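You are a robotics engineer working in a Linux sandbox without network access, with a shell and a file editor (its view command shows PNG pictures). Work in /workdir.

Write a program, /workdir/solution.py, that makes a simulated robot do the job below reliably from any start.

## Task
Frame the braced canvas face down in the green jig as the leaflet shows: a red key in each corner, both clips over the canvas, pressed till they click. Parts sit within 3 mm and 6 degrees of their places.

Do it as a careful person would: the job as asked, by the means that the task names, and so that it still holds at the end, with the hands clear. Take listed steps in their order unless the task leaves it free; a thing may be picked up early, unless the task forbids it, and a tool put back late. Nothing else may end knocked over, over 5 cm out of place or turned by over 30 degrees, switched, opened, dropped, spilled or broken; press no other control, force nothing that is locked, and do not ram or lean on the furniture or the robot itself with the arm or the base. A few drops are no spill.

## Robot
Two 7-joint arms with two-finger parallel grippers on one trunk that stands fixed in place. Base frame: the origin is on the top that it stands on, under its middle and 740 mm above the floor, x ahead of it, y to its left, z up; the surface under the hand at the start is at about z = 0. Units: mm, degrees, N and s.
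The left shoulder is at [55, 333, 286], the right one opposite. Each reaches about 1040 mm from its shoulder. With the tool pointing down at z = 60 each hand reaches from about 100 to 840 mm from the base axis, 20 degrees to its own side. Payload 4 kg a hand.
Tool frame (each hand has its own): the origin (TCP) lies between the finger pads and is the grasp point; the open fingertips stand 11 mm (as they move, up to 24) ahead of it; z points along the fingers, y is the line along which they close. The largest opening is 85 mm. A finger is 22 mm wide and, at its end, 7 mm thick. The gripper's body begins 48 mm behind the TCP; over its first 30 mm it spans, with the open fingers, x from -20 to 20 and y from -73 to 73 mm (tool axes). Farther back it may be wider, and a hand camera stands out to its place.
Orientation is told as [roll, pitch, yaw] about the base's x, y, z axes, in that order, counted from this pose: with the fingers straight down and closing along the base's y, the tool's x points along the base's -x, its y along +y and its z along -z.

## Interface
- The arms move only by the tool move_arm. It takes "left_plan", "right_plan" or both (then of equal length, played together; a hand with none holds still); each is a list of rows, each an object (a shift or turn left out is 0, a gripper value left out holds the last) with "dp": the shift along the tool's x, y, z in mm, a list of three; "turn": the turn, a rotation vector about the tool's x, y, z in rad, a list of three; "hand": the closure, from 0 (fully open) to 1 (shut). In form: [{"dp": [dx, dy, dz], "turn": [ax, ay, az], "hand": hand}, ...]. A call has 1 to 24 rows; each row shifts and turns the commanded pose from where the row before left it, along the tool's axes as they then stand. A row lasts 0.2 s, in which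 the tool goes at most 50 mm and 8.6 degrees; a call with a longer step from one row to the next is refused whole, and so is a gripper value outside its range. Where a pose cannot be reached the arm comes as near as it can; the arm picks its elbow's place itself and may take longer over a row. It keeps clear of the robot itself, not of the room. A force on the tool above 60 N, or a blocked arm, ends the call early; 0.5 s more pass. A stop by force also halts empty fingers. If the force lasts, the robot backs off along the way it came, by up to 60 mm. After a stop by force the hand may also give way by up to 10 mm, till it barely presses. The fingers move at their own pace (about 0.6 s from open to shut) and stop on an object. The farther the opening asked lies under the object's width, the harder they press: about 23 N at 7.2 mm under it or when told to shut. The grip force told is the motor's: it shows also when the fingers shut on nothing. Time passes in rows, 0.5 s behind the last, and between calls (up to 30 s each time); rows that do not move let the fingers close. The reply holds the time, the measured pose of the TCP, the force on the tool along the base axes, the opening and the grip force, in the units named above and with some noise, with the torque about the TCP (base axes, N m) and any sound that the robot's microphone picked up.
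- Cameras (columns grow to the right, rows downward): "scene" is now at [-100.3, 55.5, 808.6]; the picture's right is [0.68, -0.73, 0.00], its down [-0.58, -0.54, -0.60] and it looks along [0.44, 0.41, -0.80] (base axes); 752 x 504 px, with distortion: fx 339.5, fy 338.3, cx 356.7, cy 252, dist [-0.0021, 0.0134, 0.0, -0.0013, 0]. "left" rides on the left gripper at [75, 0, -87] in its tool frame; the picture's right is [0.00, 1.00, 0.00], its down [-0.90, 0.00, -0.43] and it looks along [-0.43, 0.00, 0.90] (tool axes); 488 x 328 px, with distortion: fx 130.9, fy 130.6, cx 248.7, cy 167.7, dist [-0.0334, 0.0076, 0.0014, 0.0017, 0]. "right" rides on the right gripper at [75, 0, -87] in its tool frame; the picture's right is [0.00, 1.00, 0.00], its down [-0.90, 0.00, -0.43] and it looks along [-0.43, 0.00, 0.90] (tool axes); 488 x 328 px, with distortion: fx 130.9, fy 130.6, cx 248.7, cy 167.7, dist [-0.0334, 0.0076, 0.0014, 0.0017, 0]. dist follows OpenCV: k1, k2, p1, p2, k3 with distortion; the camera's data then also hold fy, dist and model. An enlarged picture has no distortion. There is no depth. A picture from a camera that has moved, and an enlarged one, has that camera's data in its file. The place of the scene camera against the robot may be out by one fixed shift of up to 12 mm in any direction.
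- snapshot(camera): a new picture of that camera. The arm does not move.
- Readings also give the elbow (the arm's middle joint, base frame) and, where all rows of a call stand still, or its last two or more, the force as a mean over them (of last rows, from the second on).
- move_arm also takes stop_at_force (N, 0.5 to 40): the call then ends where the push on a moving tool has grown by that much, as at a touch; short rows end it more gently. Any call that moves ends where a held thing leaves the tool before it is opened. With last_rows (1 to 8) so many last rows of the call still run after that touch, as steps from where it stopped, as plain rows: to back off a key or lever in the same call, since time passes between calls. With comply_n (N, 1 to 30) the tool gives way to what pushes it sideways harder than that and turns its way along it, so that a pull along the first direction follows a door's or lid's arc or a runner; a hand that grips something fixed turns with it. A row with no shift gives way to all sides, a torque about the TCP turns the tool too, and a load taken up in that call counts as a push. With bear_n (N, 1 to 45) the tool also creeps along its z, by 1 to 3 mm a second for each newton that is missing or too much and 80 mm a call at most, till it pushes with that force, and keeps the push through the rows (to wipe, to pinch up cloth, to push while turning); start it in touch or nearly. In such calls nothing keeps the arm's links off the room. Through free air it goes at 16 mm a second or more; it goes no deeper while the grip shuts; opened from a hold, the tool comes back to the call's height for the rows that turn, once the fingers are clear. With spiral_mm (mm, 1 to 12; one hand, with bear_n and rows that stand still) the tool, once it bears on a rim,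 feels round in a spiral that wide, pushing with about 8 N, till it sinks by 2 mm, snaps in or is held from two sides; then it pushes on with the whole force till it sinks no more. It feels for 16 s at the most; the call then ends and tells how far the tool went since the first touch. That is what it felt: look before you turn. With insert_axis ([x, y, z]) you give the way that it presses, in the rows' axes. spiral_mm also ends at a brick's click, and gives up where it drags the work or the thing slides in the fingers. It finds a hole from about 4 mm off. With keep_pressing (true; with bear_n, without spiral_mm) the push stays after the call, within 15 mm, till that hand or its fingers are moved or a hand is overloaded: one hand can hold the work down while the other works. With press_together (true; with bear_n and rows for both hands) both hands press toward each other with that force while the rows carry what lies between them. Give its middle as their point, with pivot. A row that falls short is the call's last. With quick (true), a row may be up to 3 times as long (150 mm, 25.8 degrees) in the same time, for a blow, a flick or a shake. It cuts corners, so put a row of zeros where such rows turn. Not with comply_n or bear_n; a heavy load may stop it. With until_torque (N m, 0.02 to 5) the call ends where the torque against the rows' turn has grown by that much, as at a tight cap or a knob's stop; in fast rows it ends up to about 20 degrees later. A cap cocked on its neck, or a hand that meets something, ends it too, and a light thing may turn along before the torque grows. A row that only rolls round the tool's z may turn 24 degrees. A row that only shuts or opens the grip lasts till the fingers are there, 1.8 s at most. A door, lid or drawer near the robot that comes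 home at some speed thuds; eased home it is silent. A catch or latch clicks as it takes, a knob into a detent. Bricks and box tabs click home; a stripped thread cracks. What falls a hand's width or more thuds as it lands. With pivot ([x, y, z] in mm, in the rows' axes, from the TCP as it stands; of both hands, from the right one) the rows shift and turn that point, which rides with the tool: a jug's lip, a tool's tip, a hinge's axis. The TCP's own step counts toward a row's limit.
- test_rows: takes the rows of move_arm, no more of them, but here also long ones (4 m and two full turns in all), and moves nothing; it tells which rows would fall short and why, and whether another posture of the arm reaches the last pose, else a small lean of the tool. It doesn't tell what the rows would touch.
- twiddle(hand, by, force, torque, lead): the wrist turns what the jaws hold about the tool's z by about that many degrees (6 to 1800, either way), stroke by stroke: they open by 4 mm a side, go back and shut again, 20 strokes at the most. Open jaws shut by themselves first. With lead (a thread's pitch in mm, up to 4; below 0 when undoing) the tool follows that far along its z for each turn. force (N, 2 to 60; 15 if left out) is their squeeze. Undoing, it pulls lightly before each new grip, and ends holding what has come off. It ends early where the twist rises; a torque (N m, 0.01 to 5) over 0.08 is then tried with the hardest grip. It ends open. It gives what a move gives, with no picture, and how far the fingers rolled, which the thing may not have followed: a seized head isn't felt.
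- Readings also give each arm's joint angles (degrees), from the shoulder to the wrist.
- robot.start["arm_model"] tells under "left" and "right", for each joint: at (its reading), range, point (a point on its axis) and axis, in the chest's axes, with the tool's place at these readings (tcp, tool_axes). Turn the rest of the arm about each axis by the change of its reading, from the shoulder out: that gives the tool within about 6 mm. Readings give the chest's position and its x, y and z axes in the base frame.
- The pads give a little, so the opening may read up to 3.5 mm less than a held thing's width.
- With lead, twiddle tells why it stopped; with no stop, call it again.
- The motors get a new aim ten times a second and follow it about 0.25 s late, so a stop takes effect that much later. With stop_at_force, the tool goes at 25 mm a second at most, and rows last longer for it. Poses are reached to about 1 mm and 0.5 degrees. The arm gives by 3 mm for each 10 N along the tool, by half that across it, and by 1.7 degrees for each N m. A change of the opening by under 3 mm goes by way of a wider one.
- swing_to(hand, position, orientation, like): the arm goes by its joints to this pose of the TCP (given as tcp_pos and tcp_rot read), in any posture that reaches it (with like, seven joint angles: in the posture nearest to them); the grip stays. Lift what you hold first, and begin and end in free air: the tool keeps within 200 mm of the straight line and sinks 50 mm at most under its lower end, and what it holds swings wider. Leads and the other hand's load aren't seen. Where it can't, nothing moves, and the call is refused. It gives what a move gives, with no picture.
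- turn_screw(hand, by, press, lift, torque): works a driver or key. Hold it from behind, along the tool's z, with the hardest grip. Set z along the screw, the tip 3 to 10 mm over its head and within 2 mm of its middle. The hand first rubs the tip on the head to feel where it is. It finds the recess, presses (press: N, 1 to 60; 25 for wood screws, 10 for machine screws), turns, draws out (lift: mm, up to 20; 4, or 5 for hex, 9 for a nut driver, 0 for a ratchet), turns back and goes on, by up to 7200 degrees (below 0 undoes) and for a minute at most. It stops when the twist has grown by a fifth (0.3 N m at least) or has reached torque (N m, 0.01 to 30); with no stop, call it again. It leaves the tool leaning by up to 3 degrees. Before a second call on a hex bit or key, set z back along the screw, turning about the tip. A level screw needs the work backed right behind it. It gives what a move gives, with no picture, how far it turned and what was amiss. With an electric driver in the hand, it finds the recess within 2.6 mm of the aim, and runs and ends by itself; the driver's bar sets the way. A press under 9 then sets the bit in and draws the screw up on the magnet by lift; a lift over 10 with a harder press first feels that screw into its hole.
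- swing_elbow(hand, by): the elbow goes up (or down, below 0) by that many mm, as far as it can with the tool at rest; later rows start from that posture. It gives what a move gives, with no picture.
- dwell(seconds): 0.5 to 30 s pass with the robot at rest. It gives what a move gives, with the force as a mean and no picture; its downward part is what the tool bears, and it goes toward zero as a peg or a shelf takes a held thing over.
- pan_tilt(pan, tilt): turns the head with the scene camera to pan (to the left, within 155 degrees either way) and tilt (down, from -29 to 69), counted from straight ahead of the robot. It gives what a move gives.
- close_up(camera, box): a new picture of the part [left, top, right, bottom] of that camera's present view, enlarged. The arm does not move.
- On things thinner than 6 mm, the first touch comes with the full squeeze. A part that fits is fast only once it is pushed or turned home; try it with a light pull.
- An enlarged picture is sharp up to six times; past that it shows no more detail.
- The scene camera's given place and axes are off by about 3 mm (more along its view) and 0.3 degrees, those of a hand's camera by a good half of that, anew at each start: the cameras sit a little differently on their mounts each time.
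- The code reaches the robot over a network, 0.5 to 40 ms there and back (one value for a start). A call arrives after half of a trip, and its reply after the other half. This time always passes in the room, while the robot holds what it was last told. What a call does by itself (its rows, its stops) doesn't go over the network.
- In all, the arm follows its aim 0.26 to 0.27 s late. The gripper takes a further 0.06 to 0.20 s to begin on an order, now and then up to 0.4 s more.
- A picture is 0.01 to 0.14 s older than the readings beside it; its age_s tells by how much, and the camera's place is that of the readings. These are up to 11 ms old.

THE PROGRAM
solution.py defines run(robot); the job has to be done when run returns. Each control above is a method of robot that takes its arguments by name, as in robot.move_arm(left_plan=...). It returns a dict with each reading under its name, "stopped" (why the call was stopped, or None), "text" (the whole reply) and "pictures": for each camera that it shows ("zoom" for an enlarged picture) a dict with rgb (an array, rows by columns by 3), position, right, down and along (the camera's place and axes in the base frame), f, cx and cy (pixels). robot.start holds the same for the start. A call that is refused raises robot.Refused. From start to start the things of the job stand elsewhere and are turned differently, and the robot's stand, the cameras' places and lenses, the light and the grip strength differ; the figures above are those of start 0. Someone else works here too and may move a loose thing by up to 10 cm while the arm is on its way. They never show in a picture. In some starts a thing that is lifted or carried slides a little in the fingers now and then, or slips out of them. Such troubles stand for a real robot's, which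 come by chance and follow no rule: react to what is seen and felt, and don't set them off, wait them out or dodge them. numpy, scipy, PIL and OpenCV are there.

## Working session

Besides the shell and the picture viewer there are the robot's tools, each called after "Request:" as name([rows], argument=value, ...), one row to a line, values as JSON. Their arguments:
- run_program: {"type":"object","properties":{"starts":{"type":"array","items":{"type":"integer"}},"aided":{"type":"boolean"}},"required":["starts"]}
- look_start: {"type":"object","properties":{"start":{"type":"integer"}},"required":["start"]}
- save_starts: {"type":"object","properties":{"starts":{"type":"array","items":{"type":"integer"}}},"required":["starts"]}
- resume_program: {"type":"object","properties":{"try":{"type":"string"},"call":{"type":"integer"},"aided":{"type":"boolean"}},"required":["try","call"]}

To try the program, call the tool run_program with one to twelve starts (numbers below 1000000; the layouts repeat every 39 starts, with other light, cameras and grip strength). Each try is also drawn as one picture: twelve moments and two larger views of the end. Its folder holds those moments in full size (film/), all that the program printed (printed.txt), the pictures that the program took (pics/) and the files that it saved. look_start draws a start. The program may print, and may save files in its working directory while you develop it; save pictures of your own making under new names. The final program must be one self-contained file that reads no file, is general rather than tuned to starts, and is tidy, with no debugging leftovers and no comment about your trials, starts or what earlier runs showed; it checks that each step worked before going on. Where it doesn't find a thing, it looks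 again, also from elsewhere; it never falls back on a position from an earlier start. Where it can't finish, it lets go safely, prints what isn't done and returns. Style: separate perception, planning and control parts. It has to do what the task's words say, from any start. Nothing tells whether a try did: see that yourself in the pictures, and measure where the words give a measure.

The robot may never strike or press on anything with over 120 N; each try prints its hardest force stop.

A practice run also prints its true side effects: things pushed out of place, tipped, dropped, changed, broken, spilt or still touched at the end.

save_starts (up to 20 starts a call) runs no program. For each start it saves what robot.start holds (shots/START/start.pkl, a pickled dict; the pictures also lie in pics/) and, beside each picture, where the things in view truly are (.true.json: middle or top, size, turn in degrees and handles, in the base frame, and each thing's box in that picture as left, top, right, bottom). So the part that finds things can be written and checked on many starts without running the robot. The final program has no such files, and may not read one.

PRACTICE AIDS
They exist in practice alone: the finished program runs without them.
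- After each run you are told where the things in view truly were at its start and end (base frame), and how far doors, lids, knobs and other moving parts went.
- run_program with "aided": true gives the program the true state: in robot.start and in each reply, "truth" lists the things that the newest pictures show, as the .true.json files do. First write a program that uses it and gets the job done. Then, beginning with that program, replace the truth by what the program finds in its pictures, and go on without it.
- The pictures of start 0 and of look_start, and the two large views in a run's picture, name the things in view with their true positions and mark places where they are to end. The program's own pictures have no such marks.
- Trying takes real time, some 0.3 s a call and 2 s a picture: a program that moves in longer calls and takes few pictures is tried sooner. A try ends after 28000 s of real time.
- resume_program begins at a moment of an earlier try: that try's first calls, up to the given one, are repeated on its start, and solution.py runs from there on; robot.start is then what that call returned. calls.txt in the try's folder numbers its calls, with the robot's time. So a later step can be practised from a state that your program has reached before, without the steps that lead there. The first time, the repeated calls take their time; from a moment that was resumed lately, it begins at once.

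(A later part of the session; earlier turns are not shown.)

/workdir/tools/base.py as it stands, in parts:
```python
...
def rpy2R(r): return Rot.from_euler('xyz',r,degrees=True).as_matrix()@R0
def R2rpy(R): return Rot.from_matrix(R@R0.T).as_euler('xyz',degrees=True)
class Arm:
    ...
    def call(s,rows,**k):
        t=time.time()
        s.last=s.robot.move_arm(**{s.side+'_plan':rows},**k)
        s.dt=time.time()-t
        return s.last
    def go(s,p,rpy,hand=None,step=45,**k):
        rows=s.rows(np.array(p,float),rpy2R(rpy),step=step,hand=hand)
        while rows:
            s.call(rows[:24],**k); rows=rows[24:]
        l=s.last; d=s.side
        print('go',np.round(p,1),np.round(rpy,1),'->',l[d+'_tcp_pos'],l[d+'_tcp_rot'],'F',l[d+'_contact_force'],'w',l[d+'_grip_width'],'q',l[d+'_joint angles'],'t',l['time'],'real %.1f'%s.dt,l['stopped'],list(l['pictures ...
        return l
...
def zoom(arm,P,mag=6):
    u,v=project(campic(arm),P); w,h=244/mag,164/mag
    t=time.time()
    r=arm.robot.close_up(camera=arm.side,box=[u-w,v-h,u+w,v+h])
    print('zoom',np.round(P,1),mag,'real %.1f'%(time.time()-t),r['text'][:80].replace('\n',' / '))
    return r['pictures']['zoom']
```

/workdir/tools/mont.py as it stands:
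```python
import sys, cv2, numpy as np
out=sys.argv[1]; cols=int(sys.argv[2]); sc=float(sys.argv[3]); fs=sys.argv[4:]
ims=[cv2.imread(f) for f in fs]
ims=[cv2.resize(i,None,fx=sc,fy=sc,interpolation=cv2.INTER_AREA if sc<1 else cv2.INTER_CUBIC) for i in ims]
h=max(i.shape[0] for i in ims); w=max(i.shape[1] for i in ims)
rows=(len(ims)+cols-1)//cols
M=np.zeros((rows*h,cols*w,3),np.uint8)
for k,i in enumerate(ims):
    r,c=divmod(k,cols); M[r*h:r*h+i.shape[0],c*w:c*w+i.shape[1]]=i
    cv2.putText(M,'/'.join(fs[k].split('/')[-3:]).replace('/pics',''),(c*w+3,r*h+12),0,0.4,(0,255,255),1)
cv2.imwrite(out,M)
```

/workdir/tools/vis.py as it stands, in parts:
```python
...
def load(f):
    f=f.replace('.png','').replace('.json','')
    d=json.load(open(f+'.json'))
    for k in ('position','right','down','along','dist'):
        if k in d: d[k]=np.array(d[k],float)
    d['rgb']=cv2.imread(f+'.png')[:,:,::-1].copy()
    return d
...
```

```bash
cd /workdir; mkdir -p src
cat > tools/kin.py <<'EOF'
def rot_y(a):
    c,s,o,z=np.cos(a),np.sin(a),np.ones_like(a),np.zeros_like(a)
    return np.stack([c,z,s,z,o,z,-s,z,c],-1).reshape(np.shape(a)+(3,3))
def rot_z(a):
    c,s,o,z=np.cos(a),np.sin(a),np.ones_like(a),np.zeros_like(a)
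    return np.stack([c,-s,z,s,c,z,z,z,o],-1).reshape(np.shape(a)+(3,3))
def wrap(a): return (a+np.pi)%(2*np.pi)-np.pi
class Kin:
    def __init__(s,start,side):
        m=start['arm_model'][side]; R=np.eye(3); t=np.zeros(3); P=[];A=[]
        for a,p,d in zip(m['axis'],m['point'],-np.radians(m['at'])):
            a=np.array(a)/np.linalg.norm(a); p=np.array(p); P.append(R@p+t); A.append(R@a)
            Ri=Rot.from_rotvec(a*d).as_matrix(); t=R@(p-Ri@p)+t; R=R@Ri
        c=np.array(start['chest position']); s.P=np.array(P)+c; s.sign=np.round(np.array(A).sum(1))
        s.tcp=R@m['tcp']+t+c; s.R=np.round(R@np.array(m['tool_axes']).T); s.lim=np.radians(m['range'])
        s.S=np.r_[s.P[0,:2],s.P[1,2]]; s.lu=s.P[3,2]-s.P[1,2]; s.lf=s.P[5,2]-s.P[3,2]; s.lt=s.tcp[2]-s.P[5,2]
    def fk(s,q):
        q=np.atleast_2d(q); R=np.tile(np.eye(3),(len(q),1,1)); p=np.tile(s.P[0],(len(q),1)); pts=[];axs=[]
        nxt=np.vstack([s.P[1:],s.tcp])
        for j in range(7):
            pts.append(p); axs.append(R[:,:,1 if j%2 else 2]*s.sign[j])
            R=R@(rot_y if j%2 else rot_z)(q[:,j]*s.sign[j]); p=p+R@(nxt[j]-s.P[j])
        return p,R@s.R,np.stack(pts,1),np.stack(axs,1)
    def polish(s,q,p,R,n=4):
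        for _ in range(n):
            pc,Rc,pts,axs=s.fk(q)
            J=np.concatenate([np.cross(axs,pc[:,None]-pts),axs*300],2).transpose(0,2,1)
            e=np.c_[p-pc,300*Rot.from_matrix(R@Rc.transpose(0,2,1)).as_rotvec()]
            q=q+(J.transpose(0,2,1)@np.linalg.solve(J@J.transpose(0,2,1)+4*np.eye(6),e[...,None]))[...,0]
        return q,np.linalg.norm(e,axis=1)
    def ik(s,p,R,psi):
        psi=np.radians(np.atleast_1d(psi)).astype(float)
        d=p-s.lt*R[:,2]-s.S; L=np.linalg.norm(d); n=d/L
        a4=np.arccos(np.clip((L*L-s.lu**2-s.lf**2)/(2*s.lu*s.lf),-1,1))
        h=(L*L+s.lu**2-s.lf**2)/(2*L); r=np.sqrt(max(s.lu**2-h*h,1))
        side=np.cross([0,0,1],n); side/=np.linalg.norm(side); up=np.cross(n,side)
        E=h*n+r*(np.cos(psi)[:,None]*up+np.sin(psi)[:,None]*side)
        out=[]
        for fs in (1,-1):
            a1=np.arctan2(fs*E[:,1],fs*E[:,0]); a2=fs*np.arccos(np.clip(E[:,2]/s.lu,-1,1))
            M=rot_z(a1)@rot_y(a2); f=np.einsum('nij,ni->nj',M,d-E); a3=np.arctan2(f[:,1],f[:,0])
            M=M@rot_z(a3)@rot_y(a4+0*a3); W=M.transpose(0,2,1)@R@s.R.T
            for fw in (1,-1):
                a5=np.arctan2(fw*W[:,1,2],fw*W[:,0,2]); a6=fw*np.arccos(np.clip(W[:,2,2],-1,1)); a7=np.arctan2(fw*W[:,2,1],-fw*W[:,2,0])
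                out.append(np.c_[a1,a2,a3,a4+0*a3,a5,a6,a7]*s.sign)
        q,e=s.polish(np.vstack(out),p,R); q=wrap(q)
        return q[(e<1)&np.all((q>s.lim[:,0]+.03)&(q<s.lim[:,1]-.03),1)]
def swing(arm,p,rpy,psi=0):
    if not hasattr(arm,'kin'): arm.kin=Kin(arm.robot.start,arm.side)
    q0=np.radians(arm.last[arm.side+'_joint angles'])
    Q=arm.kin.ik(np.array(p,float),rpy2R(rpy),psi+np.array([0,-8,8]))
    if not len(Q): print('no ik',p,rpy); return False
    q=Q[np.argmin(np.abs(Q-q0).sum(1))]
    t=time.time()
    try: arm.last=arm.robot.swing_to(hand=arm.side,position=list(map(float,p)),orientation=list(map(float,rpy)),like=np.degrees(q).tolist())
    except arm.robot.Refused as e: print('REFUSED',p,rpy,e); return False
    l=arm.last; d=arm.side
    print('swing',np.round(p,1),np.round(rpy,1),'->',l[d+'_tcp_pos'],l[d+'_tcp_rot'],'dq',np.round(l[d+'_joint angles']-np.degrees(q),1),'q',l[d+'_joint angles'],'t',l['time'],'real %.1f'%(time.time()-t),l['stopped'])
    return True
EOF
cat tools/base.py tools/kin.py > solution.py; cat >> solution.py <<'EOF'
import pickle
def run(robot):
    L=Arm(robot,'left'); Rr=Arm(robot,'right'); log=[]
    def z(arm,P,mag=6):
        p=zoom(arm,P,mag); log.append(dict(side=arm.side,p=arm.p,R=arm.R,pic=p,P=P))
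    swing(Rr,[400,-330,330],[0,0,180])
    C=np.array([305.,0,10])
    for yaw in (-90,-160,130,60,0):
        for P in ([305,140,10],):
            off=rpy2R([0,0,yaw])@[40,0,0]
            if swing(L,np.array(P)-off+[0,0,90],[0,0,yaw],-10): z(L,P); z(L,[400,120,20],5); z(L,[210,120,20],5); z(L,[305,-140,10])
    swing(L,[305,0,200],[0,0,-90],0); z(L,C,2)
    swing(L,[305,0,200],[0,0,-90],20)
    swing(L,[305,0,200],[0,0,-90],-20)
    swing(L,[305,0,60],[0,0,-90],0)
    for w in (0.2,0.4,0.6,0.8,0.9,1.0):
        L.call([{'hand':w}]); print(w,L.last['left_grip_width'],L.last['left_grasp_force'],L.last['time']); z(L,L.p+[0,0,-10],3)
    L.call([{'dp':[0,0,5]}]*12,stop_at_force=4); print(L.last['text'])
    L.last=robot.dwell(seconds=0.5); print(L.p,L.last['left_mean force'])
    for i in range(4):
        L.call([{'dp':[0,0,0.5]},{},{}]); print(L.p,L.last['left_mean force'])
    z(L,L.p+[0,0,-10],5)
    L.go([305,0,80],[0,0,-90])
    swing(L,[440,400,80],[0,0,-90],-20)
    L.call([{'dp':[0,0,5]}]*16,stop_at_force=4); print(L.last['stopped'])
    L.last=robot.dwell(seconds=0.5); print(L.p,L.last['left_mean force'])
    for i in range(4):
        L.call([{'dp':[0,0,0.5]},{},{}]); print(L.p,L.last['left_mean force'])
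    L.go([440,400,80],[0,0,-90])
    swing(L,[440,400,40],[0,0,-90],-20)
    pickle.dump(log,open('log.pkl','wb'))
EOF
```

```text
(no output)
```

Request:
run_program(starts=[3])

```text
start 3: the program crashed; ended at 32 s after 16 calls; force stops 0; side effects: none; picture: runs/006_start3/film.png
truly, at the start (base frame, mm): long frame moulding middle [302.0, 198.0, 15.0], turned -14.0 degrees; butterfly key middle [266.0, 489.0, 8.0], turned 46.0 degrees; short frame moulding middle [380.0, -176.0, 11.0], turned -178.0 degrees; long frame moulding middle [300.0, 283.0, 15.0], turned 0.0 degrees; butterfly key middle [135.0, 87.0, 8.0], turned 164.0 degrees; short frame moulding middle [321.0, -249.0, 11.0], turned -174.0 degrees; butterfly key middle [297.0, 408.0, 8.0], turned 65.0 degrees; braced canvas middle [326.0, -420.0, 8.0], turned 9.0 degrees; canvas clip middle [135.0, 341.0, 8.0], turned -154.0 degrees; canvas clip middle [377.0, 434.0, 8.0], turned 20.0 degrees; picture frame leaflet middle [605.0, -46.0, 133.0], turned -88.0 degrees
truly, at the end (base frame, mm): long frame moulding middle [302.0, 198.0, 15.0], turned -14.0 degrees; butterfly key middle [266.0, 489.0, 8.0], turned 46.0 degrees; short frame moulding middle [380.0, -176.0, 11.0], turned -178.0 degrees; long frame moulding middle [300.0, 283.0, 15.0], turned 0.0 degrees; butterfly key middle [135.0, 87.0, 8.0], turned 164.0 degrees; short frame moulding middle [321.0, -249.0, 11.0], turned -174.0 degrees; butterfly key middle [297.0, 408.0, 8.0], turned 65.0 degrees; braced canvas middle [326.0, -420.0, 8.0], turned 9.0 degrees; canvas clip middle [135.0, 341.0, 8.0], turned -154.0 degrees; canvas clip middle [377.0, 434.0, 8.0], turned 20.0 degrees; picture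 frame leaflet middle [605.0, -46.0, 133.0], turned -88.0 degrees; square pot rim middle [230.0, -563.0, 9.0], turned -90.0 degrees; grooved post middle [264.0, -669.0, 79.0], turned 180.0 degrees
 0.2  0.7] q [-42.8, 8.5, -49.0, 96.3, 6.6, 78.5, -7.2] t 8.2 real 4.8 None
swing [305. 100. 100.] [  0   0 -90] -> [304.7, 100.0, 100.1] [0.1, 0.1, -90.2] dq [ 1.7 -0.1  2.   0.1 -1.2  0.   1.2] q [48.4, 22.9, 6.8, 124.2, -4.6, 33.1, -128.2] t 22.9 real 8.4 None
zoom [305 140  10] 6 real 1.3 5.88 times; it has an f, cx and cy of its own
zoom [400 120  20] 5 real 0.6 4.86 times; it has an f, cx and cy of its own
zoom [210 120  20] 5 real 0.6 4.80 times; it has an f, cx and cy of its own
zoom [ 305 -140   10] 6 real 0.5 5.72 times; it has an f, cx and cy of its own
swing [267.4 126.3 100. ] [   0    0 -160] -> [267.6, 126.6, 99.9] [0.0, 0.0, -159.7] dq [-0.3  0.  -0.3  0.   0.1 -0.  -0.3] q [48.5, 18.9, 5.4, 131.9, -3.6, 29.3, -60.5] t 27.1 real 2.3 None
zoom [305 140  10] 6 real 0.9 5.89 times; it has an f, cx and cy of its own
zoom [400 120  20] 5 real 0.7 4.64 times; it has an f, cx and cy of its own
zoom [210 120  20] 5 real 0.6 4.92 times; it has an f, cx and cy of its own
zoom [ 305 -140   10] 6 real 0.6 5.75 times; it has an f, cx and cy of its own
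swing [279.3 170.6 100. ] [  0   0 130] -> [279.2, 170.7, 100.1] [0.1, 0.0, 129.8] dq [-3.1  0.1 -3.7 -0.2  2.2  0.1 -2.1] q [37.7, 17.2, 2.5, 135.0, -1.7, 27.9, 16.4] t 31.8 real 2.5 None
zoom [305 140  10] 6 real 1.2 5.88 times; it has an f, cx and cy of its own
zoom [400 120  20] 5 real 0.6 4.59 times; it has an f, cx and cy of its own
zoom [210 120  20] 5 real 0.6 4.89 times; it has an f, cx and cy of its own
Traceback (most recent call last):
  File "solution.py", line 122, in run
    if swing(L,np.array(P)-off+[0,0,90],[0,0,yaw],-10): z(L,P); z(L,[400,120,20],5); z(L,[210,120,20],5); z(L,[305,-140,10])
                                                                                                          ~^^^^^^^^^^^^^^^^^
  File "solution.py", line 116, in z
    p=zoom(arm,P,mag); log.append(dict(side=arm.side,p=arm.p,R=arm.R,pic=p,P=P))
  File "solution.py", line 50, in zoom
    r=arm.robot.close_up(camera=arm.side,box=[u-w,v-h,u+w,v+h])
Refused: 492.1615221706398 is not a number from 0 to 488
```

```bash
cd /workdir; grep -v '^zoom' runs/006_start3/printed.txt | cut -c1-260 | grep -v '^right_'; ls runs/006_start3
```

```text
swing [ 400 -330  330] [  0   0 180] -> [400.3, -329.7, 329.9] [0.1, -0.2, -179.9] dq [ 3.3 -0.4  3.9 -0.1 -0.6  0.2  0.7] q [-42.8, 8.5, -49.0, 96.3, 6.6, 78.5, -7.2] t 8.2 real 4.8 None
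swing [305. 100. 100.] [  0   0 -90] -> [304.7, 100.0, 100.1] [0.1, 0.1, -90.2] dq [ 1.7 -0.1  2.   0.1 -1.2  0.   1.2] q [48.4, 22.9, 6.8, 124.2, -4.6, 33.1, -128.2] t 22.9 real 8.4 None
swing [267.4 126.3 100. ] [   0    0 -160] -> [267.6, 126.6, 99.9] [0.0, 0.0, -159.7] dq [-0.3  0.  -0.3  0.   0.1 -0.  -0.3] q [48.5, 18.9, 5.4, 131.9, -3.6, 29.3, -60.5] t 27.1 real 2.3 None
swing [279.3 170.6 100. ] [  0   0 130] -> [279.2, 170.7, 100.1] [0.1, 0.0, 129.8] dq [-3.1  0.1 -3.7 -0.2  2.2  0.1 -2.1] q [37.7, 17.2, 2.5, 135.0, -1.7, 27.9, 16.4] t 31.8 real 2.5 None
Traceback (most recent call last):
  File "solution.py", line 122, in run
    if swing(L,np.array(P)-off+[0,0,90],[0,0,yaw],-10): z(L,P); z(L,[400,120,20],5); z(L,[210,120,20],5); z(L,[305,-140,10])
                                                                                                          ~^^^^^^^^^^^^^^^^^
  File "solution.py", line 116, in z
    p=zoom(arm,P,mag); log.append(dict(side=arm.side,p=arm.p,R=arm.R,pic=p,P=P))
  File "solution.py", line 50, in zoom
    r=arm.robot.close_up(camera=arm.side,box=[u-w,v-h,u+w,v+h])
Refused: 492.1615221706398 is not a number from 0 to 488
calls.txt
film
film.png
pics
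printed.txt
solution.py
```

```bash
cd /workdir; python3 - <<'EOF'
s=open('tools/base.py').read()
s=s.replace("    t=time.time()\n    r=arm.robot.close_up","    u=np.clip(u,w,488-w-.01); v=np.clip(v,h,328-h-.01); t=time.time()\n    r=arm.robot.close_up")
open('tools/base.py','w').write(s)
s=open('solution.py').read()
run=s[s.index('import pickle'):]
run=run.replace("    pickle.dump(log","""    qlog=[]
    swing(L,[440,300,200],[0,0,-90],-10)
    rng=np.random.default_rng(0)
    for i in range(36):
        p=[rng.uniform(300,420),rng.uniform(-100,200),rng.uniform(120,300)]
        yaw=R2rpy(L.R)[2]+rng.uniform(-50,50)
        if i<12: p=L.p if i%2 else p; yaw=yaw if i%2 else R2rpy(L.R)[2]
        rpy=[0,0,yaw] if i<24 else [rng.uniform(-15,15),rng.uniform(-15,15),yaw]
        rows=L.rows(np.array(p),rpy2R(rpy))
        if 'short' in robot.test_rows(left_plan=rows)['text']: continue
        q0=L.last['left_joint angles']; L.go(p,rpy); qlog.append((q0,rows,L.last['left_joint angles']))
        if L.last['left_elbow'][1]>450: swing(L,L.p,R2rpy(L.R),-10)
    pickle.dump((robot.start,qlog),open('qlog.pkl','wb'))
    pickle.dump(log""")
open('solution.py','w').write(open('tools/base.py').read()+open('tools/kin.py').read()+run)
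EOF
```

```text
(no output)
```

Request:
run_program(starts=[3])

```text
start 3: the program ran to its end; ended at 149 s after 132 calls; force stops 0; side effects: none; picture: runs/007_start3/film.png
truly, at the start (base frame, mm): long frame moulding middle [302.0, 198.0, 15.0], turned -14.0 degrees; butterfly key middle [266.0, 489.0, 8.0], turned 46.0 degrees; short frame moulding middle [380.0, -176.0, 11.0], turned -178.0 degrees; long frame moulding middle [300.0, 283.0, 15.0], turned 0.0 degrees; butterfly key middle [135.0, 87.0, 8.0], turned 164.0 degrees; short frame moulding middle [321.0, -249.0, 11.0], turned -174.0 degrees; butterfly key middle [297.0, 408.0, 8.0], turned 65.0 degrees; braced canvas middle [326.0, -420.0, 8.0], turned 9.0 degrees; canvas clip middle [135.0, 341.0, 8.0], turned -154.0 degrees; canvas clip middle [377.0, 434.0, 8.0], turned 20.0 degrees; picture frame leaflet middle [605.0, -46.0, 133.0], turned -88.0 degrees
truly, at the end (base frame, mm): long frame moulding middle [302.0, 198.0, 15.0], turned -14.0 degrees; butterfly key middle [266.0, 489.0, 8.0], turned 46.0 degrees; short frame moulding middle [380.0, -176.0, 11.0], turned -178.0 degrees; long frame moulding middle [300.0, 283.0, 15.0], turned 0.0 degrees; butterfly key middle [135.0, 87.0, 8.0], turned 164.0 degrees; short frame moulding middle [321.0, -249.0, 11.0], turned -174.0 degrees; butterfly key middle [297.0, 408.0, 8.0], turned 65.0 degrees; braced canvas middle [326.0, -420.0, 8.0], turned 9.0 degrees; canvas clip middle [135.0, 341.0, 8.0], turned -154.0 degrees; canvas clip middle [377.0, 434.0, 8.0], turned 20.0 degrees; picture frame leaflet middle [605.0, -46.0, 133.0], turned -88.0 degrees; square pot rim middle [230.0, -563.0,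 9.0], turned -90.0 degrees; grooved post middle [264.0, -669.0, 79.0], turned 180.0 degrees
.4] w 0.0 q [74.2, 12.1, 47.2, 108.2, -9.8, 63.4, -155.0] t 128.2 real 1.6 None []
go [313.8 118.7 286.9] [ 0.   0.  -1.5] -> [312.6, 118.2, 288.0] [-0.2, 0.1, -1.6] F [0.5, 0.6, 1.0] w 0.0 q [108.0, 32.2, 104.5, 107.1, -31.5, 83.2, -175.2] t 130.2 real 1.6 None []
go [301.8 159.1 296.6] [ 0.   0.  44.1] -> [303.0, 159.4, 295.0] [-0.1, -0.1, 44.2] F [0.5, -0.9, -0.9] w 0.0 q [84.4, 64.6, 136.5, 110.3, -44.7, 117.6, -175.5] t 132.0 real 1.5 None []
go [396.2 177.1 167.9] [-1.7 12.9 48.1] -> [394.9, 175.7, 169.9] [-1.4, 13.2, 47.9] F [-0.7, 0.2, 0.3] w 0.0 q [63.5, 68.0, 107.7, 111.6, -63.1, 110.4, -174.9] t 133.4 real 1.3 None []
go [304.9 119.6 230.6] [  6.6 -14.5   0.7] -> [305.9, 122.1, 229.9] [6.6, -14.9, 0.9] F [-0.2, -0.1, -0.2] w 0.0 q [100.7, 76.2, 135.7, 120.6, -53.6, 102.5, -146.7] t 135.9 real 2.0 None []
go [391.   53.8 287.2] [ 10.2 -13.  -42.5] -> [392.9, 49.4, 287.2] [10.3, -12.8, -42.6] F [0.2, 0.2, -1.2] w 0.0 q [97.9, 61.4, 121.1, 102.5, -59.4, 94.7, -120.5] t 137.7 real 1.5 None []
go [341.3  29.1 293.9] [ -7.2  -7.7 -36.4] -> [339.0, 31.3, 294.8] [-7.3, -8.0, -36.2] F [-1.3, -0.9, 0.5] w 0.0 q [98.5, 49.2, 112.7, 102.1, -55.9, 99.2, -129.3] t 138.8 real 1.0 None []
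go [406.6 -32.2 142.4] [  2.6   1.6 -57.4] -> [406.7, -33.6, 138.7] [2.5, 2.0, -57.3] F [0.2, -0.3, 0.1] w 0.0 q [87.8, 67.1, 91.8, 89.3, -64.2, 90.7, -120.4] t 140.2 real 1.3 None []
go [397.2  68.1 171.9] [  9.5   3.8 -66. ] -> [396.8, 69.9, 174.5] [9.3, 3.3, -66.3] F [0.1, -0.2, -0.3] w 0.0 q [93.0, 61.5, 99.3, 105.2, -55.4, 82.0, -99.0] t 141.3 real 1.1 None []
go [415.1  10.8 219.5] [ 10.4 -10.6 -56.9] -> [417.2, 10.9, 219.5] [10.7, -10.4, -56.7] F [-0.1, -0.4, 1.3] w 0.0 q [96.5, 60.0, 104.8, 102.8, -63.0, 82.2, -112.2] t 142.5 real 0.9 None []
go [348.8 173.  127.8] [ -2.5   9.9 -24.4] -> [347.8, 174.5, 125.8] [-2.7, 10.0, -24.3] F [0.9, 0.1, 0.8] w 0.0 q [76.1, 62.8, 96.3, 116.5, -55.1, 90.1, -116.1] t 144.2 real 1.4 None []
go [301.2   9.5 134.2] [-6.8  6.1 -9. ] -> [299.6, 10.8, 135.3] [-6.5, 6.0, -9.1] F [0.8, 0.3, 0.1] w 0.0 q [95.1, 66.8, 100.1, 111.8, -67.7, 98.5, -152.6] t 145.6 real 1.3 None []
go [413.3 -62.  275.7] [ -3.6  -2.1 -53.2] -> [411.9, -63.8, 275.4] [-3.7, -2.0, -53.4] F [0.0, -0.3, -0.1] w 0.0 q [82.9, 52.2, 88.9, 73.4, -57.2, 100.5, -134.0] t 147.4 real 1.7 None []
go [358.7 192.9 259.6] [ -6.9  10.9 -72.5] -> [359.8, 196.1, 258.5] [-7.0, 10.4, -72.5] F [0.0, 0.5, 1.4] w 0.0 q [80.9, 40.4, 93.1, 101.6, -30.2, 90.0, -89.7] t 149.1 real 1.6 None []
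```

```bash
cd /workdir; grep -v '^zoom' runs/007_start3/printed.txt | cut -c1-200 | grep -v '^right_' | head -62; ls runs/007_start3
```

```text
swing [ 400 -330  330] [  0   0 180] -> [400.2, -329.8, 329.5] [0.0, -0.1, 179.9] dq [ 3.9 -0.7  5.   0.  -1.  -0.   1.1] q [-42.2, 8.2, -47.9, 96.4, 6.2, 78.3, -6.8] t 8.2 real 4.4 None
swing [305. 100. 100.] [  0   0 -90] -> [304.8, 99.7, 100.2] [0.0, -0.2, -89.9] dq [ 2.1 -0.1  2.7  0.1 -2.1  0.   2.1] q [48.8, 22.9, 7.5, 124.2, -5.5, 33.1, -127.3] t 22.9 real 8.4 None
swing [267.4 126.3 100. ] [   0    0 -160] -> [267.3, 126.4, 99.8] [0.0, -0.2, -159.8] dq [-2.   0.1 -2.2 -0.1  1.1  0.1 -1.2] q [46.8, 19.0, 3.5, 131.8, -2.6, 29.4, -61.4] t 27.1 real 2.3 None
swing [279.3 170.6 100. ] [  0   0 130] -> [279.7, 171.0, 99.9] [0.1, -0.1, 130.1] dq [-1.9  0.1 -2.1 -0.2  1.2  0.1 -1.2] q [38.9, 17.2, 4.1, 135.0, -2.7, 27.9, 17.3] t 31.8 real 2.5 None
swing [325.  174.6 100. ] [ 0  0 60] -> [324.9, 174.5, 99.6] [-0.1, 0.1, 60.2] dq [-2.9  0.  -3.7 -0.1  2.3 -0.2 -2.8] q [31.4, 20.4, 1.6, 129.0, -1.3, 30.5, 91.0] t 36.4 real 2.6 None
swing [345. 140. 100.] [0 0 0] -> [345.0, 140.3, 99.8] [-0.1, 0.1, 0.0] dq [-3.9  0.2 -4.8 -0.1  3.3 -0.  -3.3] q [33.2, 23.7, -0.1, 122.8, -0.1, 33.6, 146.8] t 40.0 real 1.9 None
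swing [305   0 200] [  0   0 -90] -> [305.2, -0.3, 199.9] [-0.1, -0.1, -89.9] dq [ 1.3 -0.   1.8  0.1 -0.9 -0.   0.8] q [54.5, 20.4, 1.8, 102.5, -0.9, 57.1, -142.4] t 55.3 real 7.5 None
swing [305   0 200] [  0   0 -90] -> [305.4, 0.1, 199.9] [0.0, -0.1, -89.9] dq [ 1.7 -0.6  2.7  0.1 -1.3 -0.4  1.3] q [34.3, 22.7, -25.7, 101.8, 11.4, 57.9, -154.4] t 57.3 real 1.1 None
swing [305   0 200] [  0   0 -90] -> [305.2, -0.1, 199.7] [0.0, 0.3, -89.9] dq [-0.8  0.  -1.2 -0.2  0.7  0.1 -0.8] q [73.6, 21.6, 27.6, 103.0, -11.3, 58.4, -131.8] t 60.4 real 1.7 None
swing [305   0  60] [  0   0 -90] -> [304.8, 0.1, 60.1] [0.0, 0.2, -90.0] dq [ 1.1  0.2  1.5 -0.1 -1.2  0.4  1. ] q [64.0, 35.0, 15.2, 112.5, -15.2, 34.6, -128.9] t 62.3 real 1.8 None
0.2 68.6 0.1 63.5
0.4 51.2 0.0 64.4
0.6 34.2 0.0 65.6
0.8 17.0 0.0 66.7
0.9 8.9 0.1 67.7
1.0 0.0 35.6 68.7
time: 70.6
left_tcp_pos: [305.3, 0.6, 35.8]
left_tcp_rot: [-0.1, 0.2, -90.0]
left_contact_force: [-0.1, 0.6, 1.3]
left_wrist_torque: [0.03, 0.0, 0.02]
left_grip_width: 0.0
left_grasp_force: 35.1
left_joint angles: [62.9, 38.0, 13.9, 113.2, -16.7, 30.9, -127.4]
left_elbow: [181.8, 100.3, 615.6]
left joints allow a turn about the tool's z of: [360.0, -90.0]
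chest position: [-0.1, -0.1, 285.8]
chest axes: [[1.0, 0.0, 0.0], [0.0, 1.0, 0.0], [0.0, 0.0, 1.0]]
head pan, tilt: [8.7, 68.8]
stopped in row 7 (left hand): the force on the tool changed by as much as was asked; the commanded pose now lies on the row's line, as far along as the tool got
[3.053e+02 3.000e-01 3.580e+01] [0.11, -0.02, 0.66]
[3.053e+02 3.000e-01 3.580e+01] [0.12, -0.06, 0.58]
[3.053e+02 3.000e-01 3.580e+01] [-0.62, 0.88, 2.18]
[3.053e+02 3.000e-01 3.580e+01] [-0.15, 0.86, 2.4]
[3.053e+02 3.000e-01 3.580e+01] [-0.68, 1.3, 5.18]
go [305   0  80] [  0   0 -90] -> [304.4, -0.9, 79.1] [0.3, -0.2, -89.9] F [-0.4, -0.4, 0.5] w 0.0 q [65.3, 32.6, 16.7, 112.1, -14.6, 37.0, -129.5] t 76.9 real 0.7 None []
swing [440 400  80] [  0   0 -90] -> [440.0, 399.8, 80.0] [0.1, -0.1, -90.0] dq [-0.5 -0.1 -0.6  0.1  0.2 -0.3 -0.3] q [5.3, 30.9, 22.0, 116.7, -19.5, 35.7, -60.2] t 81.2 real 4.0 None
stopped in row 13 (left hand): the force on the tool changed by as much as was asked; the commanded pose now lies on the row's line, as far along as the tool got
[440.9 399.   23.8] [0.06, 0.19, -0.06]
[440.5 399.9  24.1] [0.04, -0.04, 0.09]
[440.5 400.3  24.1] [-0.02, -1.03, 2.7]
[440.5 400.3  24.1] [-0.25, -0.46, 2.97]
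[440.5 400.3  24.1] [0.65, -0.51, 4.69]
go [440 400  80] [  0   0 -90] -> [441.3, 399.6, 79.7] [0.0, -0.1, -89.9] F [1.0, -0.7, -0.7] w 0.0 q [5.6, 31.1, 22.4, 116.4, -19.8, 36.0, -60.0] t 90.8 real 1.5 None []
swing [440 400  40] [  0   0 -90] -> [440.2, 399.7, 40.0] [-0.1, -0.1, -90.0] dq [ 0.3  0.1  0.4 -0.2 -0.5  0.3  0.4] q [4.1, 36.3, 20.6, 118.0, -24.8, 29.9, -55.4] t 91.9 real 0.8 None
swing [440 300 200] [  0   0 -90] -> [439.9, 299.6, 200.3] [0.0, -0.2, -90.2] dq [-0.8 -0.1 -0.9 -0.1  0.2  0.1 -0.1] q [25.4, 17.7, 27.2, 108.4, -9.8, 56.2, -83.7] t 94.0 real 1.7 None
go [376.4 -19.1 127.4] [  0.    0.  -90.2] -> [377.8, -18.7, 127.3] [-0.1, 0.0, -90.0] F [0.9, 0.1, 0.5] w 0.0 q [60.0, 33.8, 19.1, 97.1, -13.6, 51.4, -125.4] t 97.0 real 2.2 None []
go [377.8 -18.7 127.3] [  0.    0.  -67.1] -> [377.5, -18.6, 126.4] [0.0, -0.1, -67.2] F [-0.1, 0.4, -0.8] w 0.0 q [64.0, 34.5, 25.3, 97.5, -18.0, 51.9, -144.2] t 98.9 real 1.3 None []
go [365.2 180.5 266.9] [  0.    0.  -67.2] -> [364.5, 182.0, 268.1] [0.1, 0.2, -67.2] F [-0.2, -0.3, 0.4] w 0.0 q [55.6, 7.1, 33.6, 107.6, -4.0, 66.6, -133.4] t 100.8 real 1.8 None []
go [364.5 182.  268.1] [  0.    0.  -99.6] -> [365.0, 180.4, 267.0] [0.0, 0.2, -99.4] F [0.8, 0.1, 0.5] w 0.0 q [52.1, 7.2, 29.5, 107.4, -3.6, 66.4, -102.0] t 102.4 real 1.3 None []
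go [403.6  62.4 173.9] [  0.    0.  -99.4] -> [402.6, 61.9, 172.0] [-0.1, -0.1, -99.5] F [-0.2, -1.0, -0.3] w 0.0 q [56.0, 26.5, 26.0, 101.2, -13.9, 55.5, -105.0] t 103.9 real 1.2 None []
go [402.6  61.9 172. ] [  0.    0.  -84.8] -> [402.1, 62.3, 173.6] [0.0, -0.2, -84.8] F [-0.4, -0.2, 0.1] w 0.0 q [58.6, 26.6, 29.7, 101.5, -15.8, 55.8, -117.8] t 104.8 real 0.9 None []
go [373.8  15.1 299.5] [  0.    0.  -84.8] -> [375.9, 10.5, 300.7] [0.1, 0.1, -84.9] F [0.4, -0.5, -0.4] w 0.0 q [66.2, 21.0, 30.6, 84.1, -10.6, 77.8, -130.2] t 106.3 real 1.1 None []
go [375.9  10.5 300.7] [  0.   0. -96.] -> [375.7, 11.2, 300.9] [0.0, 0.1, -96.1] F [0.4, 0.7, 0.7] w 0.0 q [64.5, 20.7, 28.1, 84.1, -9.7, 77.7, -119.8] t 107.3 real 0.8 None []
go [316.2 116.4 214.6] [  0.    0.  -96.1] -> [315.5, 116.3, 212.4] [0.1, -0.1, -96.0] F [-0.2, -0.4, -0.5] w 0.0 q [64.0, 10.3, 28.5, 115.2, -6.0, 55.7, -116.5] t 108.8 real 1.2 None []
go [315.5 116.3 212.4] [   0.     0.  -110.2] -> [315.3, 117.2, 213.4] [0.1, -0.1, -110.3] F [0.0, -0.3, 0.1] w 0.0 q [61.8, 10.0, 26.1, 115.2, -5.5, 55.8, -102.7] t 109.7 real 0.8 None []
go [368.6  -3.4 227. ] [   0.     0.  -110.3] -> [366.5, -2.8, 224.1] [-0.1, 0.2, -110.2] F [0.8, -0.7, 0.2] w 0.0 q [65.0, 24.8, 25.9, 92.6, -11.5, 65.4, -106.1] t 110.9 real 1.0 None []
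go [366.5  -2.8 224.1] [  0.    0.  -97.9] -> [367.7, -2.0, 225.7] [0.0, 0.0, -97.7] F [-0.8, 0.1, 0.1] w 0.0 q [66.7, 25.0, 28.7, 92.6, -12.9, 65.7, -117.2] t 111.8 real 0.8 None []
go [310.1 149.8 261.7] [   0.     0.  -123.8] -> [310.1, 150.4, 260.1] [0.0, 0.0, -124.1] F [0.2, 0.7, 0.5] w 0.0 q [61.0, 2.9, 27.0, 113.1, -1.4, 64.3, -89.3] t 113.4 real 1.2 None []
go [405.2 -82.4 180.5] [   0.     0.  -159.1] -> [406.9, -82.6, 180.0] [-0.5, -0.3, -158.8] F [0.3, -1.1, -0.3] w 0.0 q [59.0, 37.8, 16.4, 77.5, -10.9, 66.8, -62.6] t 115.2 real 1.4 None []
go [354.  138.9 161.5] [   0.     0.  -203.6] -> [357.9, 140.0, 160.1] [0.4, 0.6, 156.2] F [-0.4, -0.3, -0.5] w 0.0 q [37.1, 17.0, 6.4, 117.0, -3.1, 45.5, -5.1] t 117.0 real 1.6 None []
go [348.5 -40.4 136.3] [  0.    0.  164.2] -> [344.5, -41.8, 135.3] [-0.2, 0.1, 164.4] F [0.1, -0.6, 0.6] w 0.0 q [57.4, 32.1, 7.2, 97.0, -4.7, 51.3, -32.6] t 118.7 real 1.5 None []
calls.txt
film
film.png
log.pkl
pics
printed.txt
qlog.pkl
solution.py
```

```bash
cd /workdir; cat > /tmp/q.py <<'EOF'
exec(open('tools/base.py').read()); exec(open('tools/kin.py').read())
import pickle
np.set_printoptions(suppress=True,precision=1,linewidth=200)
start,qlog=pickle.load(open('runs/007_start3/qlog.pkl','rb'))
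K=Kin(start,'left')
def sim(q,rows,w):
    q=np.radians(q)[None]; p,R,_,_=K.fk(q); p,R=p[0],R[0]
    for r in rows:
        for k in range(2):
            if k==0: dp=R@r['dp']; 
            p=p+dp/2; R=R@Rot.from_rotvec(np.array(r['turn'])/2).as_matrix()
            q,_=K.polish(q,p,R,3)
    return np.degrees(q[0])
for q0,rows,q1 in qlog:
    print(np.array(q1),np.array(q1)-q0,np.array(q1)-sim(q0,rows,None))
EOF
python3 /tmp/q.py; ls runs/007_start3/pics/*zoom.png | head -21 | xargs python3 tools/mont.py view/a.png 4 0.8
```

```text
[  60.    33.8   19.1   97.1  -13.6   51.4 -125.4] [ 34.6  16.1  -8.1 -11.3  -3.8  -4.8 -41.7] [-0.3 -0.  -0.2 -0.1  0.   0.  -0. ]
[  64.    34.5   25.3   97.5  -18.    51.9 -144.2] [  4.    0.7   6.2   0.4  -4.4   0.5 -18.8] [-0.   0.  -0.   0.2 -0.1 -0.2  0.3]
[  55.6    7.1   33.6  107.6   -4.    66.6 -133.4] [ -8.4 -27.4   8.3  10.1  14.   14.7  10.8] [-0.1 -0.3 -0.4  0.   0.5  0.2 -0.5]
[  52.1    7.2   29.5  107.4   -3.6   66.4 -102. ] [-3.5  0.1 -4.1 -0.2  0.4 -0.2 31.4] [-0.6  0.3 -0.9 -0.2  0.2 -0.1 -0.7]
[  56.    26.5   26.   101.2  -13.9   55.5 -105. ] [  3.9  19.3  -3.5  -6.2 -10.3 -10.9  -3. ] [ 0.9  0.2  1.2  0.3 -1.  -0.1  0.9]
[  58.6   26.6   29.7  101.5  -15.8   55.8 -117.8] [  2.6   0.1   3.7   0.3  -1.9   0.3 -12.8] [-0.1 -0.4 -0.1  0.2  0.  -0.1  0.1]
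[  66.2   21.    30.6   84.1  -10.6   77.8 -130.2] [  7.6  -5.6   0.9 -17.4   5.2  22.  -12.4] [-0.4  0.6 -0.6 -1.1  0.1  0.5 -0.4]
[  64.5   20.7   28.1   84.1   -9.7   77.7 -119.8] [-1.7 -0.3 -2.5  0.   0.9 -0.1 10.4] [-0.1 -0.1 -0.2  0.   0.2  0.  -0. ]
[  64.    10.3   28.5  115.2   -6.    55.7 -116.5] [ -0.5 -10.4   0.4  31.1   3.7 -22.    3.3] [-0.5 -0.  -0.7  0.3  0.  -0.5 -0.2]
[  61.8   10.    26.1  115.2   -5.5   55.8 -102.7] [-2.2 -0.3 -2.4  0.   0.5  0.1 13.8] [-0.4 -0.3 -0.3  0.2  0.  -0.   0.1]
[  65.    24.8   25.9   92.6  -11.5   65.4 -106.1] [  3.2  14.8  -0.2 -22.6  -6.    9.6  -3.4] [ 1.7  0.3  2.1  0.5 -0.8 -0.2  0.6]
[  66.7   25.    28.7   92.6  -12.9   65.7 -117.2] [  1.7   0.2   2.8   0.   -1.4   0.3 -11.1] [-0.2 -0.  -0.1 -0.3  0.1  0.3 -0.2]
[ 61.    2.9  27.  113.1  -1.4  64.3 -89.3] [ -5.7 -22.1  -1.7  20.5  11.5  -1.4  27.9] [-1.2 -0.  -1.1  0.3  0.2 -0.3  0.3]
[ 59.   37.8  16.4  77.5 -10.9  66.8 -62.6] [ -2.   34.9 -10.6 -35.6  -9.5   2.5  26.7] [-0.1  0.6  0.4 -1.  -0.4  1.   0.2]
[ 37.1  17.    6.4 117.   -3.1  45.5  -5.1] [-21.9 -20.8 -10.   39.5   7.8 -21.3  57.5] [-1.8  0.1 -1.2  0.1 -0.1 -0.9  0.7]
[ 57.4  32.1   7.2  97.   -4.7  51.3 -32.6] [ 20.3  15.1   0.8 -20.   -1.6   5.8 -27.5] [ 1.4  0.   1.   0.5 -0.5 -0.3 -0.2]
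[ 54.8  18.3  19.9 116.2  -8.8  46.7 -58.6] [ -2.6 -13.8  12.7  19.2  -4.1  -4.6 -26. ] [-0.8 -0.5 -0.6 -0.2  0.3  0.4 -0.4]
[  73.2   29.6   29.5   84.1  -14.7   70.4 -113.5] [ 18.4  11.3   9.6 -32.1  -5.9  23.7 -54.9] [ 1.1  0.5  1.4 -0.3 -0.5  0.4  0.1]
[ 54.   10.3  33.5 115.9  -7.   55.8 -81. ] [-19.2 -19.3   4.   31.8   7.7 -14.6  32.5] [-2.2  0.2 -1.8 -0.8  0.1  0.6  0.3]
[ 52.3   6.   33.6 103.9  -3.6  71.1 -77.6] [ -1.7  -4.3   0.1 -12.    3.4  15.3   3.4] [-0.9 -0.  -0.8 -0.2  0.   0.3  0.1]
[  65.    24.5   34.5   97.7  -15.2   63.  -114.5] [ 12.7  18.5   0.9  -6.2 -11.6  -8.1 -36.9] [ 2.1  0.8  2.3  0.2 -1.3  0.1  0.5]
[  74.2   12.1   47.2  108.2   -9.8   63.4 -155. ] [  9.2 -12.4  12.7  10.5   5.4   0.4 -40.5] [-0.8 -0.6 -0.8  0.7  0.7 -0.9 -0. ]
[ 108.    32.2  104.5  107.1  -31.5   83.2 -175.2] [ 33.8  20.1  57.3  -1.1 -21.7  19.8 -20.2] [ 20.2  26.8  51.1   0.3 -26.9  13.3  36.3]
[  84.4   64.6  136.5  110.3  -44.7  117.6 -175.5] [-23.6  32.4  32.    3.2 -13.2  34.4  -0.3] [-19.5  23.1  17.5  -0.2  -9.3  25.3  27.7]
[  63.5   68.   107.7  111.6  -63.1  110.4 -174.9] [-20.9   3.4 -28.8   1.3 -18.4  -7.2   0.6] [ 1.  -3.3 -3.1 -0.4  1.4 -3.7 -2.1]
[ 100.7   76.2  135.7  120.6  -53.6  102.5 -146.7] [37.2  8.2 28.   9.   9.5 -7.9 28.2] [-3.8  4.5  4.6  0.3 -1.4  6.   4.6]
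[  97.9   61.4  121.1  102.5  -59.4   94.7 -120.5] [ -2.8 -14.8 -14.6 -18.1  -5.8  -7.8  26.2] [ 1.4 -2.3 -2.9 -0.8  1.5 -3.1 -2.5]
[  98.5   49.2  112.7  102.1  -55.9   99.2 -129.3] [  0.6 -12.2  -8.4  -0.4   3.5   4.5  -8.8] [ 3.  -5.1 -3.9  0.8  3.5 -6.3 -3.3]
[  87.8   67.1   91.8   89.3  -64.2   90.7 -120.4] [-10.7  17.9 -20.9 -12.8  -8.3  -8.5   8.9] [-0.2  0.4 -0.3 -0.5 -0.2  0.2 -0.4]
[ 93.   61.5  99.3 105.2 -55.4  82.  -99. ] [ 5.2 -5.6  7.5 15.9  8.8 -8.7 21.4] [-0.  -0.9 -0.2  0.4  0.3 -0.5  0.6]
[  96.5   60.   104.8  102.8  -63.    82.2 -112.2] [  3.5  -1.5   5.5  -2.4  -7.6   0.2 -13.2] [-0.3  0.5  0.2 -0.5 -0.1  0.4 -0.4]
[  76.1   62.8   96.3  116.5  -55.1   90.1 -116.1] [-20.4   2.8  -8.5  13.7   7.9   7.9  -3.9] [-0.3 -0.  -0.3  0.4 -0.1 -0.2  0.4]
[  95.1   66.8  100.1  111.8  -67.7   98.5 -152.6] [ 19.    4.    3.8  -4.7 -12.6   8.4 -36.5] [ 0.4 -0.4 -0.1  0.   0.6 -0.4 -0.2]
[  82.9   52.2   88.9   73.4  -57.2  100.5 -134. ] [-12.2 -14.6 -11.2 -38.4  10.5   2.   18.6] [ 0.  -3.8 -6.5 -0.1  4.8 -4.3 -2.5]
[ 80.9  40.4  93.1 101.6 -30.2  90.  -89.7] [ -2.  -11.8   4.2  28.2  27.  -10.5  44.3] [-0.5 -0.5 -0.2  0.5 -0.  -0.6  0.5]
```

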